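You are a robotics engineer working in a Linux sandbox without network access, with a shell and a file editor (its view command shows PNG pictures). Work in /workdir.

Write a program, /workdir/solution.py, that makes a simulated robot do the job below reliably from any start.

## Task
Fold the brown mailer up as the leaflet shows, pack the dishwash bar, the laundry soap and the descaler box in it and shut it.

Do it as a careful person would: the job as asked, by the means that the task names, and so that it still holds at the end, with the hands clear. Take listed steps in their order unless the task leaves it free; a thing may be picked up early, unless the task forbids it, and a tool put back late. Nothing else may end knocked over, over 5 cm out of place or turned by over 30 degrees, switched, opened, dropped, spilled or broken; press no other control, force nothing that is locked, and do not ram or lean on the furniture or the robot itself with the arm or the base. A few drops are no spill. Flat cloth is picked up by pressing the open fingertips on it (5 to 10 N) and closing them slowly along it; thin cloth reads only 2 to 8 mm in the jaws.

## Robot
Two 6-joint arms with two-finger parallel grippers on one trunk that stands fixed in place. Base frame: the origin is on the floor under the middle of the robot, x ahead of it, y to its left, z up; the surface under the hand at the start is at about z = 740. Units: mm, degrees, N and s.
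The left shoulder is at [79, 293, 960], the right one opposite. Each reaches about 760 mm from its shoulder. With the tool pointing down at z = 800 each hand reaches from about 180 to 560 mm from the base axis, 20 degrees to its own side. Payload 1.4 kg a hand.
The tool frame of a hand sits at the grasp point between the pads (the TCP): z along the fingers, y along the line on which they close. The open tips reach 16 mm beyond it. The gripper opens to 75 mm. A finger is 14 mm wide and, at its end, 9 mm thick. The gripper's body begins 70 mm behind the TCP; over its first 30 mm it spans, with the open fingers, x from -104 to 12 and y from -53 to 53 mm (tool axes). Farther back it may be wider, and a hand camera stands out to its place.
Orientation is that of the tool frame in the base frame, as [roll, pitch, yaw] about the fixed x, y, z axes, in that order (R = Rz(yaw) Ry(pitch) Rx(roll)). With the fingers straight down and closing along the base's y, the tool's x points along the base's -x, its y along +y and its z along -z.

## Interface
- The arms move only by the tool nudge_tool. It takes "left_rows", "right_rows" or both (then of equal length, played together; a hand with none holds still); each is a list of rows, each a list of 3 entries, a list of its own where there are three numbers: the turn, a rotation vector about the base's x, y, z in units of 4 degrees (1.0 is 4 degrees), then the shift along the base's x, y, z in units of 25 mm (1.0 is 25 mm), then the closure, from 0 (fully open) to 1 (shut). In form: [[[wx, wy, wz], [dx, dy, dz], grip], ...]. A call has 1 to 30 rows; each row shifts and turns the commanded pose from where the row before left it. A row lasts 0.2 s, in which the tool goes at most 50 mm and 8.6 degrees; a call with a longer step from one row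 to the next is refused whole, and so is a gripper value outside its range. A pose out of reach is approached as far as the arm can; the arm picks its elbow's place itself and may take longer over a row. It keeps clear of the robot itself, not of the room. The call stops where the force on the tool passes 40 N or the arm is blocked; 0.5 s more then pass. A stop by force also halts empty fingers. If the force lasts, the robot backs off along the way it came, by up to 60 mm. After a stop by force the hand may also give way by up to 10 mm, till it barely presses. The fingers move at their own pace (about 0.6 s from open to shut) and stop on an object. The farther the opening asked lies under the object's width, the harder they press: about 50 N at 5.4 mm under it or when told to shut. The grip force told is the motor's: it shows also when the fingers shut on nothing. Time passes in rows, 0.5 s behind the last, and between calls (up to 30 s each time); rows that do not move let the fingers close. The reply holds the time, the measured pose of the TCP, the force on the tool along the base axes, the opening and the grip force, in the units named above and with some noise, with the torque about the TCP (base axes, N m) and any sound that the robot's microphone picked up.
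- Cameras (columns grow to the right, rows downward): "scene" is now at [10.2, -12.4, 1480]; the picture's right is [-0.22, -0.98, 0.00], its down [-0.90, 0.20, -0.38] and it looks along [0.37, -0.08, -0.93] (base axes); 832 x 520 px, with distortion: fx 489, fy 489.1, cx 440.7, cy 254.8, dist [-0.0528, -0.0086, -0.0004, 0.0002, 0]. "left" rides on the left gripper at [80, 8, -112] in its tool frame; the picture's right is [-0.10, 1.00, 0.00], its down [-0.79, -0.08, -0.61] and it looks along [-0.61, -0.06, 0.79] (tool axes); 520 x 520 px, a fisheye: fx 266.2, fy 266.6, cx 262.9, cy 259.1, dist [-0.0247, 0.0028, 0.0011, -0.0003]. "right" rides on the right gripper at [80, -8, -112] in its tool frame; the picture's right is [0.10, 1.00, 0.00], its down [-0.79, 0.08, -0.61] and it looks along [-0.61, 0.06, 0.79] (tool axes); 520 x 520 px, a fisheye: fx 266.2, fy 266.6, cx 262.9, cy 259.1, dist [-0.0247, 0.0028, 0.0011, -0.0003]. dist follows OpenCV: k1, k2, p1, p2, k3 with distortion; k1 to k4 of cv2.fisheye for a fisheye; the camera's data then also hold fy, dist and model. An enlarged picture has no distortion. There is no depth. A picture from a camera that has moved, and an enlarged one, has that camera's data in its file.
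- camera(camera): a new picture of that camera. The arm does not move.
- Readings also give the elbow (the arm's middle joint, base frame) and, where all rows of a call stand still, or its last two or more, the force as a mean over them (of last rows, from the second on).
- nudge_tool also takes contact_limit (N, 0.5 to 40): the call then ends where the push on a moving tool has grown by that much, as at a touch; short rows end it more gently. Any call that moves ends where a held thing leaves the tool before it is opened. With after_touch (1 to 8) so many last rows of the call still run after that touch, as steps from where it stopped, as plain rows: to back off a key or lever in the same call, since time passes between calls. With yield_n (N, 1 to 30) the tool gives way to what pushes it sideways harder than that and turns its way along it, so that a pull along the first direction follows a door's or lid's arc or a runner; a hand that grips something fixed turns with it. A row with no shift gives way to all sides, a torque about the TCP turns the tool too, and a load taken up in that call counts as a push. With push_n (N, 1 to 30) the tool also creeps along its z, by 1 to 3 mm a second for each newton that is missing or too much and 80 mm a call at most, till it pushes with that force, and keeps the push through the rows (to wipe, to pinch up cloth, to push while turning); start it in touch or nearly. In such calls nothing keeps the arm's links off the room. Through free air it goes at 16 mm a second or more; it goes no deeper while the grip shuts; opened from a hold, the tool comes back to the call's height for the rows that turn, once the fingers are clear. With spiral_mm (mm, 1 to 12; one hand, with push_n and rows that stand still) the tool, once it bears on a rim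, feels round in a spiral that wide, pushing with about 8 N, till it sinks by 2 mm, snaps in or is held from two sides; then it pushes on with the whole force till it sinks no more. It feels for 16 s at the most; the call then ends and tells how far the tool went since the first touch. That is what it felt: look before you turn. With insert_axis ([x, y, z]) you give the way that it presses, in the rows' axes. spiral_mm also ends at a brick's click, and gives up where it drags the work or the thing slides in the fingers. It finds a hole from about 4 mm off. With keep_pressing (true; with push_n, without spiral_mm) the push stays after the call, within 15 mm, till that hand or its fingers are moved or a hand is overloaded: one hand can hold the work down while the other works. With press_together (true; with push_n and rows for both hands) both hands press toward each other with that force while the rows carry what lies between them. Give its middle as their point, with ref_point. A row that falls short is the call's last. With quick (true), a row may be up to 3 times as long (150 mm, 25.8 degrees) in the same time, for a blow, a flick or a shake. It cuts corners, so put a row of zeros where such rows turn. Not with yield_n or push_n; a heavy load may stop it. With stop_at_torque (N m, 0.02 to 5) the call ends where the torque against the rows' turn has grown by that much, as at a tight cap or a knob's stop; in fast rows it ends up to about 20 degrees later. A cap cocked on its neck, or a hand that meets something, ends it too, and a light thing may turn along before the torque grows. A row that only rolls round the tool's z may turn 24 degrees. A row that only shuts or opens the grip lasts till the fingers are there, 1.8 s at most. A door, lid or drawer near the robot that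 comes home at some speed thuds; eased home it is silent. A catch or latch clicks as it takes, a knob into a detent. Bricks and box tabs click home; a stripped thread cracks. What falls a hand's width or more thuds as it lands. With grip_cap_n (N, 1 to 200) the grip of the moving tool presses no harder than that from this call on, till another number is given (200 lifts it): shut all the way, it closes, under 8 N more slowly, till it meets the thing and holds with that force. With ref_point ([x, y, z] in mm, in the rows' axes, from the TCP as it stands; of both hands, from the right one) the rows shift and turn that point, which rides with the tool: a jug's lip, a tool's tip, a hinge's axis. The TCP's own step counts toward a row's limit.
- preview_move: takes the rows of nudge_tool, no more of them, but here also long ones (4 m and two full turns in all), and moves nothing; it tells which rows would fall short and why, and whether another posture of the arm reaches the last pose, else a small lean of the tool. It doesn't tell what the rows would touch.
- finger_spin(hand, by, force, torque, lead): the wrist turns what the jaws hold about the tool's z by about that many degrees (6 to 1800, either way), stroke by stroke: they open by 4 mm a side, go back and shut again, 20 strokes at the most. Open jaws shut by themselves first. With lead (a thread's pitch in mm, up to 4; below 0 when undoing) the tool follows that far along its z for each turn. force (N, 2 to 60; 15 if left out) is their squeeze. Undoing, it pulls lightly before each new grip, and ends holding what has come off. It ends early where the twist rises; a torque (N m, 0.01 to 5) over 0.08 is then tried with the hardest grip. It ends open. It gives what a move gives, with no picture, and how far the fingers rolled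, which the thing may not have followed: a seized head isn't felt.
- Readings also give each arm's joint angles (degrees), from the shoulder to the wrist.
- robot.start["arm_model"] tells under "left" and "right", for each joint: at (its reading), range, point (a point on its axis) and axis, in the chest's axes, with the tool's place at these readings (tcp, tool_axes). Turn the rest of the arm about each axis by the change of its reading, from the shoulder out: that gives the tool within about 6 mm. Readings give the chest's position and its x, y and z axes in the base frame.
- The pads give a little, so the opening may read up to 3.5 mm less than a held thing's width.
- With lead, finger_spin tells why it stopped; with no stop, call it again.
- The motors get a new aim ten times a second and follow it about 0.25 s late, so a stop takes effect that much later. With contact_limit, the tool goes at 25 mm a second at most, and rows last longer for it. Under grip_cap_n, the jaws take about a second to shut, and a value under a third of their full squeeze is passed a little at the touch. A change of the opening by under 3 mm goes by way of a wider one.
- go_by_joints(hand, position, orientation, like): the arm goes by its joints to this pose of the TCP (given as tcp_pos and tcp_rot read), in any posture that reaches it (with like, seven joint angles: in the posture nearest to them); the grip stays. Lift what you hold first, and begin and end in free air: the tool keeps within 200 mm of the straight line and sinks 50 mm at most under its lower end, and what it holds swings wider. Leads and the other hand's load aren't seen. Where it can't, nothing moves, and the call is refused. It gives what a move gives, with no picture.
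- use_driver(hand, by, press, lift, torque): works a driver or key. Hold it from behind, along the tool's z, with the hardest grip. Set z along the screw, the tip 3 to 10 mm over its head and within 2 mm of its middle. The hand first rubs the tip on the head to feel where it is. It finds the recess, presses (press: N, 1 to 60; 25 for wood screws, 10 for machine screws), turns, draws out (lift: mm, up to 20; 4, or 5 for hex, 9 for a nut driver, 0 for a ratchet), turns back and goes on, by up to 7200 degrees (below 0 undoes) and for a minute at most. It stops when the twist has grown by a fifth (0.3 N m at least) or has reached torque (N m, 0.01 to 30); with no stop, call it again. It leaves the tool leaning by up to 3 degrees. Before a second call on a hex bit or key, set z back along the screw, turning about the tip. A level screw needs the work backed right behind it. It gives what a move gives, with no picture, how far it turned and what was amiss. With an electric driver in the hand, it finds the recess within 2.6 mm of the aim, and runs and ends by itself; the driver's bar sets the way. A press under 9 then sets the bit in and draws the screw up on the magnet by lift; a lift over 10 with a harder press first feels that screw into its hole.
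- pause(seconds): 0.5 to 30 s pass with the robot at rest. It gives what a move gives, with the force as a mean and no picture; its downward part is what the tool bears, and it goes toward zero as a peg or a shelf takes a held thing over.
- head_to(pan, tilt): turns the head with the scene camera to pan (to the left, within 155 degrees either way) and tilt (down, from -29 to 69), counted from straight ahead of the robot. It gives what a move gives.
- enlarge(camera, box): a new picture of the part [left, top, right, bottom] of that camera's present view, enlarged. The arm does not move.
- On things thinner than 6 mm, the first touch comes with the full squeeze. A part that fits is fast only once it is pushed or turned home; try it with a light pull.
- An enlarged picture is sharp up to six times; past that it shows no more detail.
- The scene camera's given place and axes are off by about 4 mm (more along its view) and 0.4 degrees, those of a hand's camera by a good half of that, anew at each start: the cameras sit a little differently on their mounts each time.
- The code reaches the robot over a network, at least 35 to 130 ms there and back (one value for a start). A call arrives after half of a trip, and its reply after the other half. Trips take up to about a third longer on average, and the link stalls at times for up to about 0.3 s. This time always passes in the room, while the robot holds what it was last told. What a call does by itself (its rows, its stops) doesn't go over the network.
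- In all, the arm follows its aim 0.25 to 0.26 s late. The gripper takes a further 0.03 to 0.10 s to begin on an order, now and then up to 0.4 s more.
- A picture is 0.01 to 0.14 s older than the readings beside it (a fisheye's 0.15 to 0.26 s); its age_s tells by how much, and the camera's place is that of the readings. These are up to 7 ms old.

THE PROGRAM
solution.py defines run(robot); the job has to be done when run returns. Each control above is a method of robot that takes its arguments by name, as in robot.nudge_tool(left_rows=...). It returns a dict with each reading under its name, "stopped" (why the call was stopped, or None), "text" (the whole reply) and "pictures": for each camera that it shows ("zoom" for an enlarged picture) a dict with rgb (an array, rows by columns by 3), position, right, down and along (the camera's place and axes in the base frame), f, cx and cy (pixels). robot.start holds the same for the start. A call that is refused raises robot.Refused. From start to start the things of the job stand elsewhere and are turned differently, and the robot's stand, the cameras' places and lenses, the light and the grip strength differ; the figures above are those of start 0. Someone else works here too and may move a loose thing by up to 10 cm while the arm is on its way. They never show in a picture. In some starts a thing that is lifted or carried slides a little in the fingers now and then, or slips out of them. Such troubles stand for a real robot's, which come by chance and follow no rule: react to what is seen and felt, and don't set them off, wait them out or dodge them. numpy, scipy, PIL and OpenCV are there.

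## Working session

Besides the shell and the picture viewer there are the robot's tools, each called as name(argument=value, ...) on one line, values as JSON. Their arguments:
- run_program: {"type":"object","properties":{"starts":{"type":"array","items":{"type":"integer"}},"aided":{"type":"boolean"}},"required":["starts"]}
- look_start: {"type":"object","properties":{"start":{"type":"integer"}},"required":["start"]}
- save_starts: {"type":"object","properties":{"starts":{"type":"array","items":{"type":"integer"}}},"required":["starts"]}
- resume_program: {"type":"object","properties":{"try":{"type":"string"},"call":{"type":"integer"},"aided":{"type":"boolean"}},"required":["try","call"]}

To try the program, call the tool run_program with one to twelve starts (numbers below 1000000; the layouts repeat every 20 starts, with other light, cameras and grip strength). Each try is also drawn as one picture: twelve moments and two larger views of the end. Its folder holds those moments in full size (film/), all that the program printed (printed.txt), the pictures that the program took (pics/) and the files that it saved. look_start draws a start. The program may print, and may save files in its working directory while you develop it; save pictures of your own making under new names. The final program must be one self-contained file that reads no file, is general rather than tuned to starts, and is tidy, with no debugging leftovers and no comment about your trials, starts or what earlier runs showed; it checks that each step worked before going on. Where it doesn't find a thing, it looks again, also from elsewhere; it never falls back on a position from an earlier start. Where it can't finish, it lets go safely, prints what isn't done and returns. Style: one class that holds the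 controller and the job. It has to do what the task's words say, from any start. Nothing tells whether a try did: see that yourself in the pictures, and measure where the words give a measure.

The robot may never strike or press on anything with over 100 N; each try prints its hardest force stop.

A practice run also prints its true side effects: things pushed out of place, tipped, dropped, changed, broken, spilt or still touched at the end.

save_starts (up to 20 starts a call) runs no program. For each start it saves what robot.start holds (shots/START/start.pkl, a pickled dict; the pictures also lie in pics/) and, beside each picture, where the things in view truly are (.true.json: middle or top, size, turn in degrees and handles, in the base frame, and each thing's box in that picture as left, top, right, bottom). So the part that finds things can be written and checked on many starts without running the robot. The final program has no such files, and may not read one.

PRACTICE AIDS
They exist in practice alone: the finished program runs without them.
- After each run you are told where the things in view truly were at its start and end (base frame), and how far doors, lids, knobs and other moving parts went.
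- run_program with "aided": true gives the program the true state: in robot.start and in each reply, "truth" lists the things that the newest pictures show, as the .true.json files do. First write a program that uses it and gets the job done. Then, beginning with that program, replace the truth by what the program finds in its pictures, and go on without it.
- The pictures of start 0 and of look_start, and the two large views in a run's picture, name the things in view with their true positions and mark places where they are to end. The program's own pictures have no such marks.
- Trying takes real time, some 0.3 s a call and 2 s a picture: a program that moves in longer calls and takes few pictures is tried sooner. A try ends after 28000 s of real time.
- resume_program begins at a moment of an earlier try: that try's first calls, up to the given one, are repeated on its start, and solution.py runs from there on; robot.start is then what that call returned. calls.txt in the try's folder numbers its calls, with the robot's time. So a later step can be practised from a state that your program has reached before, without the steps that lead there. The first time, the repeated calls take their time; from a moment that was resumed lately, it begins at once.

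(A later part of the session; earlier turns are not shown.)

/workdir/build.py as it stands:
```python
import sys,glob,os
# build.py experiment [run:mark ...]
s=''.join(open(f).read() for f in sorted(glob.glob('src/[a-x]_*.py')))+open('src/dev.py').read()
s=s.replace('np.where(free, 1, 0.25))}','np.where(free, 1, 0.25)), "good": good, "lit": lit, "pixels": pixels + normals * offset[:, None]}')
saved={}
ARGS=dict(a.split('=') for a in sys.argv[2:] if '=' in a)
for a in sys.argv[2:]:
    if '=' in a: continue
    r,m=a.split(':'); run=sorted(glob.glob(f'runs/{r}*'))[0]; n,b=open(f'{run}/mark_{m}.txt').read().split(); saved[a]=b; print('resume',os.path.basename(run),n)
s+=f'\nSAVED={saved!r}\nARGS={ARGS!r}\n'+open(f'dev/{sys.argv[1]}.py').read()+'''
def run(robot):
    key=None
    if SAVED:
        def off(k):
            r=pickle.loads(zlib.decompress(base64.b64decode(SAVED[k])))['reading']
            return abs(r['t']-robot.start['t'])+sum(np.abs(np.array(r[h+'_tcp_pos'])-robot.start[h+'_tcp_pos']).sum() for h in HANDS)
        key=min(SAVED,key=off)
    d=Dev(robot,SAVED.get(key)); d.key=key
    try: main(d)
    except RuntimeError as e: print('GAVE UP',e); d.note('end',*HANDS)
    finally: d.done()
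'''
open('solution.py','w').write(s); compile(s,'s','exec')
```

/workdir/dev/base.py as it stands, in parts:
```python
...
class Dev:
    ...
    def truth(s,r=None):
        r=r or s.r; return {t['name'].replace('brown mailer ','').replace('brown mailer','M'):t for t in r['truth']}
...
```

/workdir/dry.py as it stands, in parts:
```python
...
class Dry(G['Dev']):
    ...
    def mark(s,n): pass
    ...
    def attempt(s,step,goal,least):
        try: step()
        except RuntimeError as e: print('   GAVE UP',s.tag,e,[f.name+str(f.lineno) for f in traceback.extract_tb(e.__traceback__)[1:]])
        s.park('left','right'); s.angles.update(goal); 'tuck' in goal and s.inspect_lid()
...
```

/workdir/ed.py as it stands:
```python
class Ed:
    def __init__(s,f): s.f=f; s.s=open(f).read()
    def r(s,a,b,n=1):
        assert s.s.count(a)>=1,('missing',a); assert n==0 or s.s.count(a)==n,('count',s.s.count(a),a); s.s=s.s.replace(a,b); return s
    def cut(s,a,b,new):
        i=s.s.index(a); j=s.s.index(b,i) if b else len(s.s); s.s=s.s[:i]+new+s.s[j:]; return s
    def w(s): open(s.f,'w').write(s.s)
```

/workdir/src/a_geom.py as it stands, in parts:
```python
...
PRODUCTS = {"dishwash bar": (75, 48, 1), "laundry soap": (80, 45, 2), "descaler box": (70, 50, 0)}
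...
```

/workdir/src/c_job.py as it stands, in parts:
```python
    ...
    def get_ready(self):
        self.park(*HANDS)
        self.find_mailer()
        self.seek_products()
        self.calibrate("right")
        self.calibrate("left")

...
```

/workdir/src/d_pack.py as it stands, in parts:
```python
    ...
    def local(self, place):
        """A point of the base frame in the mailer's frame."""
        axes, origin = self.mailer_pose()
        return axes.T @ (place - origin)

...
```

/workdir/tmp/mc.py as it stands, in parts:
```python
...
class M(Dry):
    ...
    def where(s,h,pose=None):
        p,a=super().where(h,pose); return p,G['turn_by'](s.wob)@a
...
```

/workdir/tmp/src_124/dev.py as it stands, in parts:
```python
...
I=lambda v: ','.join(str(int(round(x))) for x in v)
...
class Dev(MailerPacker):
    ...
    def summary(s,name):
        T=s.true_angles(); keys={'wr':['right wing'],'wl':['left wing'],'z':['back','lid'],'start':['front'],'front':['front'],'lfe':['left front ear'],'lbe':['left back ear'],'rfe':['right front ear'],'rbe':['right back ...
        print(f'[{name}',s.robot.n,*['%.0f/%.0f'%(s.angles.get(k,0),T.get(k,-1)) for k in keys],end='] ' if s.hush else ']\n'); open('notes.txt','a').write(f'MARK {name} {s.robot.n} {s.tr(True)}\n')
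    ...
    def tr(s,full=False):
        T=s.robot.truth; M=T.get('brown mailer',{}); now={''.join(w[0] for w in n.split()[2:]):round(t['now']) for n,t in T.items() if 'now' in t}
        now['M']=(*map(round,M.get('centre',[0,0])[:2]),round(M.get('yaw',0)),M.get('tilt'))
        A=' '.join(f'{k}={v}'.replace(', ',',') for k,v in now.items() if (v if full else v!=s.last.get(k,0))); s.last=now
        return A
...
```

run_program(starts=[44,50,51,52,53,54,55,56], aided=true)

```text
start 44: the program crashed; ended at 103 s after 77 calls; force stops 0; side effects: none; picture: runs/127_start44/film.png
truly, at the start (base frame, mm): brown mailer middle [285.0, -275.0, 741.0], turned -74.0 degrees; dishwash bar middle [292.0, 187.0, 752.0], turned -98.0 degrees; brown mailer inside top [288.0, -273.0, 743.0], turned -74.0 degrees; laundry soap middle [377.0, 180.0, 752.0], turned -95.0 degrees; descaler box middle [462.0, 173.0, 752.0], turned -91.0 degrees; shelf divider middle [260.0, 347.0, 775.0], turned 0.0 degrees; shelf divider middle [310.0, 347.0, 775.0], turned 0.0 degrees; shelf divider middle [360.0, 347.0, 775.0], turned 0.0 degrees; bath cleaner card middle [196.0, 524.0, 778.0], turned -90.0 degrees; shelf divider middle [410.0, 347.0, 775.0], turned 0.0 degrees; divider holder middle [360.0, 347.0, 750.0], turned -90.0 degrees; brown mailer left outer wall middle [246.0, -140.0, 741.0], turned to 0.0 degrees (shut 90.0, open 0.0); brown mailer left back ear middle [341.0, -118.0, 741.0], turned to 0.0 degrees (shut 90.0, open 0.0); brown mailer left wall top middle [237.0, -106.0, 741.0], turned to 0.0 degrees (shut 90.0, open 0.0); shelf divider middle [460.0, 347.0, 775.0], turned 0.0 degrees; brown mailer back wall middle [379.0, -248.0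, 741.0], turned to -0.0 degrees (shut 90.0, open 0.0)
truly, at the end (base frame, mm): brown mailer middle [318.0, -171.0, 742.0], turned -60.0 degrees; dishwash bar middle [292.0, 187.0, 752.0], turned -98.0 degrees; brown mailer inside top [321.0, -169.0, 743.0], turned -60.0 degrees; laundry soap middle [377.0, 180.0, 752.0], turned -95.0 degrees; descaler box middle [462.0, 173.0, 752.0], turned -91.0 degrees; bath cleaner card middle [196.0, 524.0, 778.0], turned -90.0 degrees; shelf divider middle [260.0, 347.0, 775.0], turned 0.0 degrees; shelf divider middle [310.0, 347.0, 775.0], turned 0.0 degrees; shelf divider middle [360.0, 347.0, 775.0], turned 0.0 degrees; brown mailer right front ear middle [301.0, -336.0, 742.0], turned to 0.0 degrees (shut 90.0, open 0.0); shelf divider middle [410.0, 347.0, 775.0], turned 0.0 degrees; divider holder middle [360.0, 347.0, 750.0], turned -90.0 degrees; brown mailer right inner wall middle [422.0, -352.0, 742.0], turned to -0.0 degrees (shut 90.0, open 0.0); shelf divider middle [460.0, 347.0, 775.0], turned 0.0 degrees; brown mailer right wall top middle [405.0, -322.0, 742.0], turned to 0.0 degrees (shut 90.0, open 0.0); brown mailer right outer wall middle [387.0, -292.0, 742.0], turned to -0.0 degrees (shut 90.0, open 0.0)
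truly, parts that move: brown mailer left outer wall turns from 90 (shut) to 0 (open) degrees: 0 at the start, 0 to 0 on the way, 0 at the end; brown mailer left back ear turns from 90 (shut) to 0 (open) degrees: 0 at the start, -0.1 to 0.1 on the way, 0.1 at the end; brown mailer left wall top turns from 90 (shut) to 0 (open) degrees: 0 at the start, 0 to 0 on the way, 0 at the end; brown mailer back wall turns from 90 (shut) to 0 (open) degrees: -0 at the start, -0 to -0 on the way, -0 at the end; brown mailer right front ear turns from 90 (shut) to 0 (open) degrees: -0 at the start, -0 to -0 on the way, 0 at the end; brown mailer right wall top turns from 90 (shut) to 0 (open) degrees: 0 at the start, 0 to 0 on the way, 0 at the end; brown mailer right inner wall turns from 90 (shut) to 0 (open) degrees: 0 at the start, 0 to 0 on the way, -0 at the end; brown mailer right outer wall turns from 90 (shut) to 0 (open) degrees: 0 at the start, 0 to 0 on the way, -0 at the end
[ready 25] Traceback (most recent call last):
  File "<frozen runpy>", line 203, in _run_module_as_main
  File "<frozen runpy>", line 88, in _run_code
  File "solution.py", line 1861, in run
    try: main(d)
         ~~~~^^^
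  File "solution.py", line 1850, in main
    d.tag=tag; d.attempt(*step[1:]); d.mark(tag)
                                     ~~~~~~^^^^^
  File "solution.py", line 1774, in mark
    open(f'mark_{name}.txt','w').write(f'{s.robot.n} '+base64.b64encode(zlib.compress(pickle.dumps(D))).decode()); s.summary(name)
                                                                                      ~~~~~~~~~~~~^^^
AttributeError: Can't get local object 'main.<locals>.<lambda>'

start 50: the program crashed; ended at 87 s after 66 calls; force stops 0; side effects: none; picture: runs/127_start50/film.png
truly, at the start (base frame, mm): brown mailer middle [306.0, -153.0, 741.0], turned -72.0 degrees; dishwash bar middle [605.0, 286.0, 752.0], turned 83.0 degrees; brown mailer inside top [310.0, -152.0, 743.0], turned -72.0 degrees; laundry soap middle [520.0, 291.0, 752.0], turned 87.0 degrees; descaler box middle [435.0, 296.0, 752.0], turned 90.0 degrees; brown mailer left outer wall middle [264.0, -20.0, 741.0], turned to 0.0 degrees (shut 90.0, open 0.0); brown mailer left wall top middle [253.0, 13.0, 741.0], turned to 0.0 degrees (shut 90.0, open 0.0); brown mailer left front ear middle [173.0, -54.0, 741.0], turned to -0.0 degrees (shut 90.0, open 0.0); brown mailer left back ear middle [358.0, 4.0, 741.0], turned to 0.0 degrees (shut 90.0, open 0.0); brown mailer left inner wall middle [243.0, 46.0, 741.0], turned to 0.0 degrees (shut 90.0, open 0.0); brown mailer front wall middle [213.0, -183.0, 741.0], turned to 0.0 degrees (shut 90.0, open 0.0); brown mailer back wall middle [400.0, -124.0, 741.0], turned to -0.0 degrees (shut 90.0, open 0.0); picking tray middle [520.0, 291.0, 745.0], turned 87.0 degrees; shelf divider middle [360.0, 447.0, 775.0], turned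 0.0 degrees; shelf divider middle [310.0, 447.0, 775.0], turned 0.0 degrees; shelf divider middle [410.0, 447.0, 775.0], turned 0.0 degrees
truly, at the end (base frame, mm): brown mailer middle [329.0, -103.0, 742.0], turned -60.0 degrees; dishwash bar middle [605.0, 286.0, 752.0], turned 83.0 degrees; brown mailer inside top [332.0, -101.0, 743.0], turned -60.0 degrees; laundry soap middle [520.0, 291.0, 752.0], turned 87.0 degrees; descaler box middle [435.0, 296.0, 752.0], turned 90.0 degrees; shelf divider middle [310.0, 447.0, 775.0], turned 0.0 degrees; shelf divider middle [360.0, 447.0, 775.0], turned 0.0 degrees; shelf divider middle [410.0, 447.0, 775.0], turned 0.0 degrees; bath cleaner card middle [246.0, 624.0, 778.0], turned -90.0 degrees; divider holder middle [410.0, 447.0, 750.0], turned -90.0 degrees; shelf divider middle [460.0, 447.0, 775.0], turned 0.0 degrees; shelf divider middle [510.0, 447.0, 775.0], turned 0.0 degrees; brown mailer right front ear middle [313.0, -268.0, 742.0], turned to 0.0 degrees (shut 90.0, open 0.0); brown mailer right inner wall middle [434.0, -284.0, 742.0], turned to -0.0 degrees (shut 90.0, open 0.0); brown mailer right wall top middle [417.0, -254.0, 742.0], turned to -0.0 degrees (shut 90.0, open 0.0); brown mailer right outer wall middle [399.0, -224.0, 742.0], turned to 0.0 degrees (shut 90.0, open 0.0)
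truly, parts that move: brown mailer left outer wall turns from 90 (shut) to 0 (open) degrees: 0 at the start, 0 to 0 on the way, 0 at the end; brown mailer left wall top turns from 90 (shut) to 0 (open) degrees: 0 at the start, 0 to 0 on the way, 0 at the end; brown mailer left front ear turns from 90 (shut) to 0 (open) degrees: -0 at the start, -0 to -0 on the way, -0 at the end; brown mailer left back ear turns from 90 (shut) to 0 (open) degrees: 0 at the start, 0 to 0.1 on the way, 0.1 at the end; brown mailer left inner wall turns from 90 (shut) to 0 (open) degrees: 0 at the start, 0 to 0 on the way, 0 at the end; brown mailer front wall turns from 90 (shut) to 0 (open) degrees: 0 at the start, 0 to 0 on the way, 0 at the end; brown mailer back wall turns from 90 (shut) to 0 (open) degrees: -0 at the start, -0 to -0 on the way, -0 at the end; brown mailer right inner wall turns from 90 (shut) to 0 (open) degrees: 0 at the start, 0 to 0 on the way, -0 at the end
(nofit 23 l) [ready 26] Traceback (most recent call last):
  File "<frozen runpy>", line 203, in _run_module_as_main
  File "<frozen runpy>", line 88, in _run_code
  File "solution.py", line 1861, in run
    try: main(d)
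         ~~~~^^^
  File "solution.py", line 1850, in main
    d.tag=tag; d.attempt(*step[1:]); d.mark(tag)
                                     ~~~~~~^^^^^
  File "solution.py", line 1774, in mark
    open(f'mark_{name}.txt','w').write(f'{s.robot.n} '+base64.b64encode(zlib.compress(pickle.dumps(D))).decode()); s.summary(name)
                                                                                      ~~~~~~~~~~~~^^^
AttributeError: Can't get local object 'main.<locals>.<lambda>'

start 51: the program crashed; ended at 86 s after 66 calls; force stops 0; side effects: none; picture: runs/127_start51/film.png
truly, at the start (base frame, mm): brown mailer middle [285.0, -186.0, 741.0], turned -88.0 degrees; dishwash bar middle [494.0, 184.0, 752.0], turned 74.0 degrees; brown mailer inside top [289.0, -186.0, 743.0], turned -88.0 degrees; laundry soap middle [411.0, 202.0, 752.0], turned 78.0 degrees; descaler box middle [328.0, 220.0, 752.0], turned 81.0 degrees; picking tray middle [411.0, 202.0, 745.0], turned 78.0 degrees; brown mailer left outer wall middle [280.0, -46.0, 741.0], turned to 0.0 degrees (shut 90.0, open 0.0); brown mailer left wall top middle [278.0, -11.0, 741.0], turned to 0.0 degrees (shut 90.0, open 0.0); brown mailer left front ear middle [183.0, -55.0, 741.0], turned to -0.0 degrees (shut 90.0, open 0.0); shelf divider middle [360.0, 397.0, 775.0], turned 0.0 degrees; shelf divider middle [310.0, 397.0, 775.0], turned 0.0 degrees; brown mailer left inner wall middle [277.0, 23.0, 741.0], turned to 0.0 degrees (shut 90.0, open 0.0); shelf divider middle [410.0, 397.0, 775.0], turned 0.0 degrees; brown mailer left back ear middle [377.0, -47.0, 741.0], turned to 0.0 degrees (shut 90.0, open 0.0); brown mailer front wall middle [188.0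, -190.0, 741.0], turned to 0.0 degrees (shut 90.0, open 0.0); shelf divider middle [460.0, 397.0, 775.0], turned 0.0 degrees
truly, at the end (base frame, mm): brown mailer middle [314.0, -137.0, 742.0], turned -62.0 degrees; dishwash bar middle [494.0, 184.0, 752.0], turned 74.0 degrees; brown mailer inside top [318.0, -135.0, 743.0], turned -62.0 degrees; laundry soap middle [411.0, 202.0, 752.0], turned 78.0 degrees; descaler box middle [328.0, 220.0, 752.0], turned 81.0 degrees; shelf divider middle [310.0, 397.0, 775.0], turned 0.0 degrees; bath cleaner card middle [246.0, 574.0, 778.0], turned -90.0 degrees; shelf divider middle [360.0, 397.0, 775.0], turned 0.0 degrees; shelf divider middle [410.0, 397.0, 775.0], turned 0.0 degrees; divider holder middle [410.0, 397.0, 750.0], turned -90.0 degrees; shelf divider middle [460.0, 397.0, 775.0], turned 0.0 degrees; floor wash card middle [246.0, 686.0, 778.0], turned -90.0 degrees; brown mailer right front ear middle [292.0, -302.0, 742.0], turned to 0.1 degrees (shut 90.0, open 0.0); brown mailer right inner wall middle [412.0, -322.0, 742.0], turned to -0.0 degrees (shut 90.0, open 0.0); shelf divider middle [510.0, 397.0, 775.0], turned 0.0 degrees; brown mailer right wall top middle [396.0, -292.0, 742.0], turned to -0.0 degrees (shut 90.0, open 0.0)
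truly, parts that move: brown mailer left outer wall turns from 90 (shut) to 0 (open) degrees: 0 at the start, 0 to 0 on the way, 0 at the end; brown mailer left wall top turns from 90 (shut) to 0 (open) degrees: 0 at the start, 0 to 0 on the way, 0 at the end; brown mailer left front ear turns from 90 (shut) to 0 (open) degrees: -0 at the start, -0 to -0 on the way, -0 at the end; brown mailer left inner wall turns from 90 (shut) to 0 (open) degrees: 0 at the start, 0 to 0 on the way, 0 at the end; brown mailer left back ear turns from 90 (shut) to 0 (open) degrees: 0 at the start, -0.1 to 0.1 on the way, 0.1 at the end; brown mailer front wall turns from 90 (shut) to 0 (open) degrees: 0 at the start, 0 to 0 on the way, 0 at the end; brown mailer right inner wall turns from 90 (shut) to 0 (open) degrees: 0 at the start, 0 to 0 on the way, -0 at the end; brown mailer right wall top turns from 90 (shut) to 0 (open) degrees: 0 at the start, 0 to 0 on the way, -0 at the end
[ready 25] Traceback (most recent call last):
  File "<frozen runpy>", line 203, in _run_module_as_main
  File "<frozen runpy>", line 88, in _run_code
  File "solution.py", line 1861, in run
    try: main(d)
         ~~~~^^^
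  File "solution.py", line 1850, in main
    d.tag=tag; d.attempt(*step[1:]); d.mark(tag)
                                     ~~~~~~^^^^^
  File "solution.py", line 1774, in mark
    open(f'mark_{name}.txt','w').write(f'{s.robot.n} '+base64.b64encode(zlib.compress(pickle.dumps(D))).decode()); s.summary(name)
                                                                                      ~~~~~~~~~~~~^^^
AttributeError: Can't get local object 'main.<locals>.<lambda>'

start 52: the program crashed; ended at 115 s after 98 calls; force stops 0; side effects: none; picture: runs/127_start52/film.png
truly, at the start (base frame, mm): brown mailer middle [376.0, -54.0, 741.0], turned -97.0 degrees; dishwash bar middle [590.0, 146.0, 752.0], turned 8.0 degrees; brown mailer inside top [380.0, -55.0, 743.0], turned -97.0 degrees; laundry soap middle [572.0, 230.0, 752.0], turned 12.0 degrees; descaler box middle [555.0, 313.0, 752.0], turned 15.0 degrees; brown mailer front wall middle [279.0, -42.0, 741.0], turned to 0.0 degrees (shut 90.0, open 0.0); brown mailer right front ear middle [263.0, -176.0, 741.0], turned to -0.0 degrees (shut 90.0, open 0.0); bath cleaner card middle [296.0, 624.0, 778.0], turned -90.0 degrees; shelf divider middle [360.0, 447.0, 775.0], turned 0.0 degrees; brown mailer left front ear middle [298.0, 92.0, 741.0], turned to -0.0 degrees (shut 90.0, open 0.0); brown mailer right outer wall middle [358.0, -193.0, 741.0], turned to 0.0 degrees (shut 90.0, open 0.0); brown mailer left outer wall middle [394.0, 85.0, 741.0], turned to 0.0 degrees (shut 90.0, open 0.0); brown mailer right wall top middle [354.0, -228.0, 741.0], turned to 0.0 degrees (shut 90.0, open 0.0); shelf divider middle [410.0, 447.0, 775.0], turned 0.0 degrees; brown mailer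 back wall middle [474.0, -67.0, 741.0], turned to -0.0 degrees (shut 90.0, open 0.0); brown mailer left wall top middle [399.0, 119.0, 741.0], turned to 0.0 degrees (shut 90.0, open 0.0)
truly, at the end (base frame, mm): brown mailer middle [320.0, -134.0, 742.0], turned -64.0 degrees; dishwash bar middle [581.0, 157.0, 752.0], turned 5.0 degrees; brown mailer inside top [323.0, -132.0, 743.0], turned -64.0 degrees; laundry soap middle [568.0, 241.0, 752.0], turned 9.0 degrees; descaler box middle [555.0, 325.0, 752.0], turned 12.0 degrees; shelf divider middle [360.0, 447.0, 775.0], turned 0.0 degrees; bath cleaner card middle [296.0, 624.0, 778.0], turned -90.0 degrees; shelf divider middle [410.0, 447.0, 775.0], turned 0.0 degrees; shelf divider middle [460.0, 447.0, 775.0], turned 0.0 degrees; divider holder middle [460.0, 447.0, 750.0], turned -90.0 degrees; brown mailer right front ear middle [292.0, -298.0, 742.0], turned to 0.0 degrees (shut 90.0, open 0.0); shelf divider middle [510.0, 447.0, 775.0], turned 0.0 degrees; floor wash card middle [296.0, 736.0, 778.0], turned -90.0 degrees; brown mailer right inner wall middle [411.0, -322.0, 742.0], turned to -0.0 degrees (shut 90.0, open 0.0); brown mailer right wall top middle [396.0, -291.0, 742.0], turned to -0.0 degrees (shut 90.0, open 0.0); brown mailer right outer wall middle [381.0, -260.0, 742.0], turned to 0.0 degrees (shut 90.0, open 0.0)
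truly, parts that move: brown mailer front wall turns from 90 (shut) to 0 (open) degrees: 0 at the start, 0 to 0 on the way, 0 at the end; brown mailer right front ear turns from 90 (shut) to 0 (open) degrees: -0 at the start, -0 to -0 on the way, 0 at the end; brown mailer left front ear turns from 90 (shut) to 0 (open) degrees: -0 at the start, -0 to -0 on the way, 0 at the end; brown mailer right outer wall turns from 90 (shut) to 0 (open) degrees: 0 at the start, 0 to 0 on the way, 0 at the end; brown mailer left outer wall turns from 90 (shut) to 0 (open) degrees: 0 at the start, 0 to 0 on the way, 0 at the end; brown mailer right wall top turns from 90 (shut) to 0 (open) degrees: 0 at the start, 0 to 0 on the way, -0 at the end; brown mailer back wall turns from 90 (shut) to 0 (open) degrees: -0 at the start, -0 to -0 on the way, -0 at the end; brown mailer left wall top turns from 90 (shut) to 0 (open) degrees: 0 at the start, 0 to 0.3 on the way, 0.3 at the end
[ready 25] Traceback (most recent call last):
  File "<frozen runpy>", line 203, in _run_module_as_main
  File "<frozen runpy>", line 88, in _run_code
  File "solution.py", line 1861, in run
    try: main(d)
         ~~~~^^^
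  File "solution.py", line 1850, in main
    d.tag=tag; d.attempt(*step[1:]); d.mark(tag)
                                     ~~~~~~^^^^^
  File "solution.py", line 1774, in mark
    open(f'mark_{name}.txt','w').write(f'{s.robot.n} '+base64.b64encode(zlib.compress(pickle.dumps(D))).decode()); s.summary(name)
                                                                                      ~~~~~~~~~~~~^^^
AttributeError: Can't get local object 'main.<locals>.<lambda>'

start 53: the program crashed; ended at 90 s after 68 calls; force stops 0; side effects: none; picture: runs/127_start53/film.png
truly, at the start (base frame, mm): brown mailer middle [332.0, -106.0, 741.0], turned -83.0 degrees; dishwash bar middle [513.0, 208.0, 752.0], turned 72.0 degrees; brown mailer inside top [336.0, -106.0, 743.0], turned -83.0 degrees; laundry soap middle [431.0, 230.0, 752.0], turned 75.0 degrees; descaler box middle [349.0, 252.0, 752.0], turned 78.0 degrees; brown mailer front wall middle [235.0, -118.0, 741.0], turned to 0.0 degrees (shut 90.0, open 0.0); brown mailer left front ear middle [220.0, 16.0, 741.0], turned to -0.0 degrees (shut 90.0, open 0.0); brown mailer left outer wall middle [315.0, 33.0, 741.0], turned to 0.0 degrees (shut 90.0, open 0.0); brown mailer left wall top middle [311.0, 67.0, 741.0], turned to 0.0 degrees (shut 90.0, open 0.0); brown mailer left inner wall middle [307.0, 101.0, 741.0], turned to 0.0 degrees (shut 90.0, open 0.0); brown mailer back wall middle [430.0, -95.0, 741.0], turned to -0.0 degrees (shut 90.0, open 0.0); brown mailer left back ear middle [412.0, 39.0, 741.0], turned to 0.0 degrees (shut 90.0, open 0.0); picking tray middle [431.0, 230.0, 745.0], turned 75.0 degrees; shelf divider middle [310.0, 397.0, 775.0], turned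 0.0 degrees; shelf divider middle [360.0, 397.0, 775.0], turned 0.0 degrees; brown mailer right front ear middle [252.0, -252.0, 741.0], turned to -0.0 degrees (shut 90.0, open 0.0)
truly, at the end (base frame, mm): brown mailer middle [325.0, -108.0, 742.0], turned -65.0 degrees; dishwash bar middle [513.0, 208.0, 752.0], turned 72.0 degrees; brown mailer inside top [329.0, -107.0, 743.0], turned -65.0 degrees; laundry soap middle [431.0, 230.0, 752.0], turned 75.0 degrees; descaler box middle [349.0, 252.0, 752.0], turned 78.0 degrees; shelf divider middle [310.0, 397.0, 775.0], turned 0.0 degrees; bath cleaner card middle [246.0, 574.0, 778.0], turned -90.0 degrees; shelf divider middle [360.0, 397.0, 775.0], turned 0.0 degrees; shelf divider middle [410.0, 397.0, 775.0], turned 0.0 degrees; divider holder middle [410.0, 397.0, 750.0], turned -90.0 degrees; shelf divider middle [460.0, 397.0, 775.0], turned 0.0 degrees; brown mailer right front ear middle [295.0, -271.0, 742.0], turned to 0.0 degrees (shut 90.0, open 0.0); shelf divider middle [510.0, 397.0, 775.0], turned 0.0 degrees; brown mailer right inner wall middle [414.0, -298.0, 742.0], turned to -0.0 degrees (shut 90.0, open 0.0); brown mailer right wall top middle [399.0, -267.0, 742.0], turned to -0.0 degrees (shut 90.0, open 0.0); brown mailer right outer wall middle [385.0, -235.0, 742.0], turned to 0.0 degrees (shut 90.0, open 0.0)
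truly, parts that move: brown mailer front wall turns from 90 (shut) to 0 (open) degrees: 0 at the start, 0 to 0 on the way, 0 at the end; brown mailer left front ear turns from 90 (shut) to 0 (open) degrees: -0 at the start, -0 to -0 on the way, 0 at the end; brown mailer left outer wall turns from 90 (shut) to 0 (open) degrees: 0 at the start, 0 to 0 on the way, 0 at the end; brown mailer left wall top turns from 90 (shut) to 0 (open) degrees: 0 at the start, 0 to 0 on the way, -0 at the end; brown mailer left inner wall turns from 90 (shut) to 0 (open) degrees: 0 at the start, 0 to 0 on the way, -0 at the end; brown mailer back wall turns from 90 (shut) to 0 (open) degrees: -0 at the start, -0 to -0 on the way, -0 at the end; brown mailer left back ear turns from 90 (shut) to 0 (open) degrees: 0 at the start, -0.1 to 0.1 on the way, 0.1 at the end; brown mailer right front ear turns from 90 (shut) to 0 (open) degrees: -0 at the start, -0 to -0 on the way, 0 at the end
[ready 25] Traceback (most recent call last):
  File "<frozen runpy>", line 203, in _run_module_as_main
  File "<frozen runpy>", line 88, in _run_code
  File "solution.py", line 1861, in run
    try: main(d)
         ~~~~^^^
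  File "solution.py", line 1850, in main
    d.tag=tag; d.attempt(*step[1:]); d.mark(tag)
                                     ~~~~~~^^^^^
  File "solution.py", line 1774, in mark
    open(f'mark_{name}.txt','w').write(f'{s.robot.n} '+base64.b64encode(zlib.compress(pickle.dumps(D))).decode()); s.summary(name)
                                                                                      ~~~~~~~~~~~~^^^
AttributeError: Can't get local object 'main.<locals>.<lambda>'

start 54: the program crashed; ended at 86 s after 66 calls; force stops 0; side effects: none; picture: runs/127_start54/film.png
truly, at the start (base frame, mm): brown mailer middle [324.0, -141.0, 741.0], turned -85.0 degrees; dishwash bar middle [511.0, 231.0, 752.0], turned 101.0 degrees; brown mailer inside top [328.0, -141.0, 743.0], turned -85.0 degrees; laundry soap middle [428.0, 210.0, 752.0], turned 104.0 degrees; descaler box middle [346.0, 189.0, 752.0], turned 107.0 degrees; picking tray middle [428.0, 210.0, 745.0], turned 104.0 degrees; shelf divider middle [360.0, 397.0, 775.0], turned 0.0 degrees; shelf divider middle [410.0, 397.0, 775.0], turned 0.0 degrees; shelf divider middle [310.0, 397.0, 775.0], turned 0.0 degrees; brown mailer left outer wall middle [312.0, -2.0, 741.0], turned to 0.0 degrees (shut 90.0, open 0.0); shelf divider middle [460.0, 397.0, 775.0], turned 0.0 degrees; brown mailer back wall middle [422.0, -133.0, 741.0], turned to -0.0 degrees (shut 90.0, open 0.0); brown mailer front wall middle [227.0, -150.0, 741.0], turned to 0.0 degrees (shut 90.0, open 0.0); divider holder middle [410.0, 397.0, 750.0], turned -90.0 degrees; brown mailer left wall top middle [309.0, 33.0, 741.0], turned to 0.0 degrees (shut 90.0, open 0.0); brown mailer left back ear middle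 [409.0, 2.0, 741.0], turned to 0.0 degrees (shut 90.0, open 0.0)
truly, at the end (base frame, mm): brown mailer middle [323.0, -128.0, 742.0], turned -62.0 degrees; dishwash bar middle [511.0, 231.0, 752.0], turned 101.0 degrees; brown mailer inside top [327.0, -126.0, 743.0], turned -62.0 degrees; laundry soap middle [428.0, 210.0, 752.0], turned 104.0 degrees; descaler box middle [346.0, 189.0, 752.0], turned 107.0 degrees; bath cleaner card middle [246.0, 574.0, 778.0], turned -90.0 degrees; shelf divider middle [310.0, 397.0, 775.0], turned 0.0 degrees; shelf divider middle [360.0, 397.0, 775.0], turned 0.0 degrees; shelf divider middle [410.0, 397.0, 775.0], turned 0.0 degrees; floor wash card middle [246.0, 686.0, 778.0], turned -90.0 degrees; divider holder middle [410.0, 397.0, 750.0], turned -90.0 degrees; shelf divider middle [460.0, 397.0, 775.0], turned 0.0 degrees; brown mailer right front ear middle [301.0, -292.0, 742.0], turned to 0.0 degrees (shut 90.0, open 0.0); shelf divider middle [510.0, 397.0, 775.0], turned 0.0 degrees; brown mailer right inner wall middle [422.0, -312.0, 742.0], turned to -0.0 degrees (shut 90.0, open 0.0); brown mailer right wall top middle [405.0, -282.0, 742.0], turned to -0.0 degrees (shut 90.0, open 0.0)
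truly, parts that move: brown mailer left outer wall turns from 90 (shut) to 0 (open) degrees: 0 at the start, 0 to 0 on the way, 0 at the end; brown mailer back wall turns from 90 (shut) to 0 (open) degrees: -0 at the start, -0 to -0 on the way, -0 at the end; brown mailer front wall turns from 90 (shut) to 0 (open) degrees: 0 at the start, 0 to 0 on the way, 0 at the end; brown mailer left wall top turns from 90 (shut) to 0 (open) degrees: 0 at the start, 0 to 0 on the way, -0 at the end; brown mailer left back ear turns from 90 (shut) to 0 (open) degrees: 0 at the start, -0.1 to 0.1 on the way, 0.1 at the end; brown mailer right inner wall turns from 90 (shut) to 0 (open) degrees: 0 at the start, 0 to 0 on the way, -0 at the end; brown mailer right wall top turns from 90 (shut) to 0 (open) degrees: 0 at the start, 0 to 0 on the way, -0 at the end; brown mailer right front ear turns from 90 (shut) to 0 (open) degrees: -0 at the start, -0 to -0 on the way, 0 at the end
[ready 25] Traceback (most recent call last):
  File "<frozen runpy>", line 203, in _run_module_as_main
  File "<frozen runpy>", line 88, in _run_code
  File "solution.py", line 1861, in run
    try: main(d)
         ~~~~^^^
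  File "solution.py", line 1850, in main
    d.tag=tag; d.attempt(*step[1:]); d.mark(tag)
                                     ~~~~~~^^^^^
  File "solution.py", line 1774, in mark
    open(f'mark_{name}.txt','w').write(f'{s.robot.n} '+base64.b64encode(zlib.compress(pickle.dumps(D))).decode()); s.summary(name)
                                                                                      ~~~~~~~~~~~~^^^
AttributeError: Can't get local object 'main.<locals>.<lambda>'

start 55: the program crashed; ended at 72 s after 52 calls; force stops 0; side effects: none; picture: runs/127_start55/film.png
truly, at the start (base frame, mm): brown mailer middle [320.0, -86.0, 741.0], turned -60.0 degrees; dishwash bar middle [274.0, 273.0, 752.0], turned -105.0 degrees; brown mailer inside top [323.0, -84.0, 743.0], turned -60.0 degrees; laundry soap middle [357.0, 256.0, 752.0], turned -102.0 degrees; descaler box middle [440.0, 239.0, 752.0], turned -98.0 degrees; picking tray middle [357.0, 256.0, 745.0], turned -102.0 degrees; shelf divider middle [310.0, 447.0, 775.0], turned 0.0 degrees; shelf divider middle [360.0, 447.0, 775.0], turned 0.0 degrees; brown mailer front wall middle [235.0, -134.0, 741.0], turned to 0.0 degrees (shut 90.0, open 0.0); brown mailer left back ear middle [337.0, 79.0, 741.0], turned to 0.0 degrees (shut 90.0, open 0.0); brown mailer left inner wall middle [217.0, 96.0, 741.0], turned to 0.0 degrees (shut 90.0, open 0.0); brown mailer left outer wall middle [251.0, 36.0, 741.0], turned to 0.0 degrees (shut 90.0, open 0.0); brown mailer left front ear middle [169.0, -16.0, 741.0], turned to -0.0 degrees (shut 90.0, open 0.0); brown mailer left lid wing middle [431.0, 116.0, 741.0], turned to 0.0 degrees (shut 90.0, open 0.0); shelf divider middle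 [410.0, 447.0, 775.0], turned 0.0 degrees; brown mailer left wall top middle [234.0, 67.0, 741.0], turned to 0.0 degrees (shut 90.0, open 0.0)
truly, at the end (base frame, mm): brown mailer middle [320.0, -86.0, 742.0], turned -60.0 degrees; dishwash bar middle [274.0, 273.0, 752.0], turned -105.0 degrees; brown mailer inside top [323.0, -84.0, 743.0], turned -60.0 degrees; laundry soap middle [357.0, 256.0, 752.0], turned -102.0 degrees; descaler box middle [440.0, 239.0, 752.0], turned -98.0 degrees; shelf divider middle [310.0, 447.0, 775.0], turned 0.0 degrees; shelf divider middle [360.0, 447.0, 775.0], turned 0.0 degrees; bath cleaner card middle [246.0, 624.0, 778.0], turned -90.0 degrees; shelf divider middle [410.0, 447.0, 775.0], turned 0.0 degrees; divider holder middle [410.0, 447.0, 750.0], turned -90.0 degrees; shelf divider middle [460.0, 447.0, 775.0], turned 0.0 degrees; shelf divider middle [510.0, 447.0, 775.0], turned 0.0 degrees; brown mailer right front ear middle [302.0, -251.0, 742.0], turned to -0.0 degrees (shut 90.0, open 0.0); picking tray middle [357.0, 256.0, 745.0], turned -102.0 degrees; brown mailer right inner wall middle [423.0, -268.0, 742.0], turned to -0.0 degrees (shut 90.0, open 0.0); brown mailer right wall top middle [406.0, -238.0, 742.0], turned to -0.0 degrees (shut 90.0, open 0.0)
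truly, parts that move: brown mailer front wall turns from 90 (shut) to 0 (open) degrees: 0 at the start, 0 to 0 on the way, 0 at the end; brown mailer left back ear turns from 90 (shut) to 0 (open) degrees: 0 at the start, 0 to 0.1 on the way, 0.1 at the end; brown mailer left inner wall turns from 90 (shut) to 0 (open) degrees: 0 at the start, 0 to 0 on the way, 0 at the end; brown mailer left outer wall turns from 90 (shut) to 0 (open) degrees: 0 at the start, 0 to 0 on the way, 0 at the end; brown mailer left front ear turns from 90 (shut) to 0 (open) degrees: -0 at the start, -0 to -0 on the way, -0 at the end; brown mailer left lid wing turns from 90 (shut) to 0 (open) degrees: 0 at the start, 0 to 0.2 on the way, 0.2 at the end; brown mailer left wall top turns from 90 (shut) to 0 (open) degrees: 0 at the start, 0 to 0 on the way, -0 at the end; brown mailer right front ear turns from 90 (shut) to 0 (open) degrees: -0 at the start, -0 to -0 on the way, -0 at the end
[ready 25] Traceback (most recent call last):
  File "<frozen runpy>", line 203, in _run_module_as_main
  File "<frozen runpy>", line 88, in _run_code
  File "solution.py", line 1861, in run
    try: main(d)
         ~~~~^^^
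  File "solution.py", line 1850, in main
    d.tag=tag; d.attempt(*step[1:]); d.mark(tag)
                                     ~~~~~~^^^^^
  File "solution.py", line 1774, in mark
    open(f'mark_{name}.txt','w').write(f'{s.robot.n} '+base64.b64encode(zlib.compress(pickle.dumps(D))).decode()); s.summary(name)
                                                                                      ~~~~~~~~~~~~^^^
AttributeError: Can't get local object 'main.<locals>.<lambda>'

start 56: the program crashed; ended at 105 s after 87 calls; force stops 0; side effects: none; picture: runs/127_start56/film.png
truly, at the start (base frame, mm): brown mailer middle [271.0, -28.0, 741.0], turned -122.0 degrees; dishwash bar middle [453.0, 269.0, 752.0], turned 83.0 degrees; brown mailer inside top [274.0, -31.0, 743.0], turned -122.0 degrees; laundry soap middle [368.0, 275.0, 752.0], turned 86.0 degrees; descaler box middle [283.0, 280.0, 752.0], turned 90.0 degrees; picking tray middle [368.0, 275.0, 745.0], turned 86.0 degrees; brown mailer front wall middle [188.0, 24.0, 741.0], turned to 0.0 degrees (shut 90.0, open 0.0); brown mailer left outer wall middle [345.0, 90.0, 741.0], turned to 0.0 degrees (shut 90.0, open 0.0); brown mailer back wall middle [354.0, -81.0, 741.0], turned to -0.0 degrees (shut 90.0, open 0.0); brown mailer left front ear middle [261.0, 137.0, 741.0], turned to -0.0 degrees (shut 90.0, open 0.0); brown mailer left inner wall middle [382.0, 149.0, 741.0], turned to 0.0 degrees (shut 90.0, open 0.0); brown mailer left wall top middle [364.0, 120.0, 741.0], turned to 0.0 degrees (shut 90.0, open 0.0); brown mailer left back ear middle [424.0, 34.0, 741.0], turned to 0.0 degrees (shut 90.0, open 0.0); shelf divider middle [310.0, 447.0, 775.0], turned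 0.0 degrees; shelf divider middle [260.0, 447.0, 775.0], turned 0.0 degrees; shelf divider middle [360.0, 447.0, 775.0], turned 0.0 degrees
truly, at the end (base frame, mm): brown mailer middle [315.0, -80.0, 742.0], turned -61.0 degrees; dishwash bar middle [453.0, 269.0, 752.0], turned 83.0 degrees; brown mailer inside top [318.0, -78.0, 743.0], turned -61.0 degrees; laundry soap middle [368.0, 275.0, 752.0], turned 86.0 degrees; descaler box middle [283.0, 280.0, 752.0], turned 90.0 degrees; shelf divider middle [260.0, 447.0, 775.0], turned 0.0 degrees; shelf divider middle [310.0, 447.0, 775.0], turned 0.0 degrees; shelf divider middle [360.0, 447.0, 775.0], turned 0.0 degrees; shelf divider middle [410.0, 447.0, 775.0], turned 0.0 degrees; divider holder middle [360.0, 447.0, 750.0], turned -90.0 degrees; shelf divider middle [460.0, 447.0, 775.0], turned 0.0 degrees; picking tray middle [368.0, 275.0, 745.0], turned 86.0 degrees; brown mailer right front ear middle [295.0, -245.0, 742.0], turned to 0.0 degrees (shut 90.0, open 0.0); brown mailer right inner wall middle [416.0, -263.0, 742.0], turned to -0.0 degrees (shut 90.0, open 0.0); brown mailer right wall top middle [399.0, -233.0, 742.0], turned to -0.0 degrees (shut 90.0, open 0.0); brown mailer right outer wall middle [383.0, -203.0, 742.0], turned to 0.0 degrees (shut 90.0, open 0.0)
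truly, parts that move: brown mailer front wall turns from 90 (shut) to 0 (open) degrees: 0 at the start, 0 to 0 on the way, 0 at the end; brown mailer left outer wall turns from 90 (shut) to 0 (open) degrees: 0 at the start, 0 to 0 on the way, 0 at the end; brown mailer back wall turns from 90 (shut) to 0 (open) degrees: -0 at the start, -0 to -0 on the way, -0 at the end; brown mailer left front ear turns from 90 (shut) to 0 (open) degrees: -0 at the start, -0 to -0 on the way, -0 at the end; brown mailer left inner wall turns from 90 (shut) to 0 (open) degrees: 0 at the start, 0 to 0 on the way, -0 at the end; brown mailer left wall top turns from 90 (shut) to 0 (open) degrees: 0 at the start, 0 to 0 on the way, -0 at the end; brown mailer left back ear turns from 90 (shut) to 0 (open) degrees: 0 at the start, 0 to 0.1 on the way, 0.1 at the end; brown mailer right lid wing turns from 90 (shut) to 0 (open) degrees: 0 at the start, -0.1 to 172 on the way, 94.4 at the end
[ready 25] Traceback (most recent call last):
  File "<frozen runpy>", line 203, in _run_module_as_main
  File "<frozen runpy>", line 88, in _run_code
  File "solution.py", line 1861, in run
    try: main(d)
         ~~~~^^^
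  File "solution.py", line 1850, in main
    d.tag=tag; d.attempt(*step[1:]); d.mark(tag)
                                     ~~~~~~^^^^^
  File "solution.py", line 1774, in mark
    open(f'mark_{name}.txt','w').write(f'{s.robot.n} '+base64.b64encode(zlib.compress(pickle.dumps(D))).decode()); s.summary(name)
                                                                                      ~~~~~~~~~~~~^^^
AttributeError: Can't get local object 'main.<locals>.<lambda>'
```

```bash
cd /workdir && cat > tmp/e.py <<'E'
from ed import Ed
Ed('dev/x3.py').r('''    d.get_ready(); d.mark('ready'); summary=d.summary
    d.summary=lambda n: summary(n) if n in('packed','shut') else open('notes.txt','a').write(f'MARK {n} {d.robot.n} {d.tr(True)}\\n')
''','''    d.get_ready()
''').r('''d.attempt(*step[1:]); d.mark(tag)
        if tag=='packed': print([(I(d.local(np.array(t['centre']))),t.get('tilt')) for t in map(d.robot.truth.get,PRODUCTS)])''','''d.attempt(*step[1:]); open('notes.txt','a').write(f'MARK {tag} {d.robot.n} {d.tr(True)}\\n')
        if tag=='packed': print('packed',*[lies(d,n) for n in PRODUCTS])
        if tag=='shut': d.summary(tag)''').r('''        t=s.robot.truth[name]; print('\\n DROP',s.robot.n,name[:4],'at',I(s.where('left')[0]),'->',I(s.local(np.array(t['centre']))),'tilt',t.get('tilt'),end=' ')''','''        print('\\n DROP',s.robot.n,name[:4],'at',I(s.where('left')[0]),'->',lies(s,name),end=' ')''').r('''def lay_in(s):''','''def lies(s,name):
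    t=s.robot.truth.get(name,{}); return I(s.local(np.array(t.get('centre',[0,0,0]))))+f"/t{t.get('tilt')}"
def lay_in(s):''').w()
E
python3 tmp/e.py; python3 build.py x3; timeout 300 python3 dry.py 28 4 2>&1 | tail | cut -c1-250
```

```text
start 4

 DROP 320 dish at -78,-75,110 -> 50,-359,-740/tNone 
 DROP 340 laun at -106,-33,110 -> 50,-359,-740/tNone packed 50,-359,-740/tNone 50,-359,-740/tNone 50,-359,-740/tNone
[shut 439 94/80 87/80] 
```

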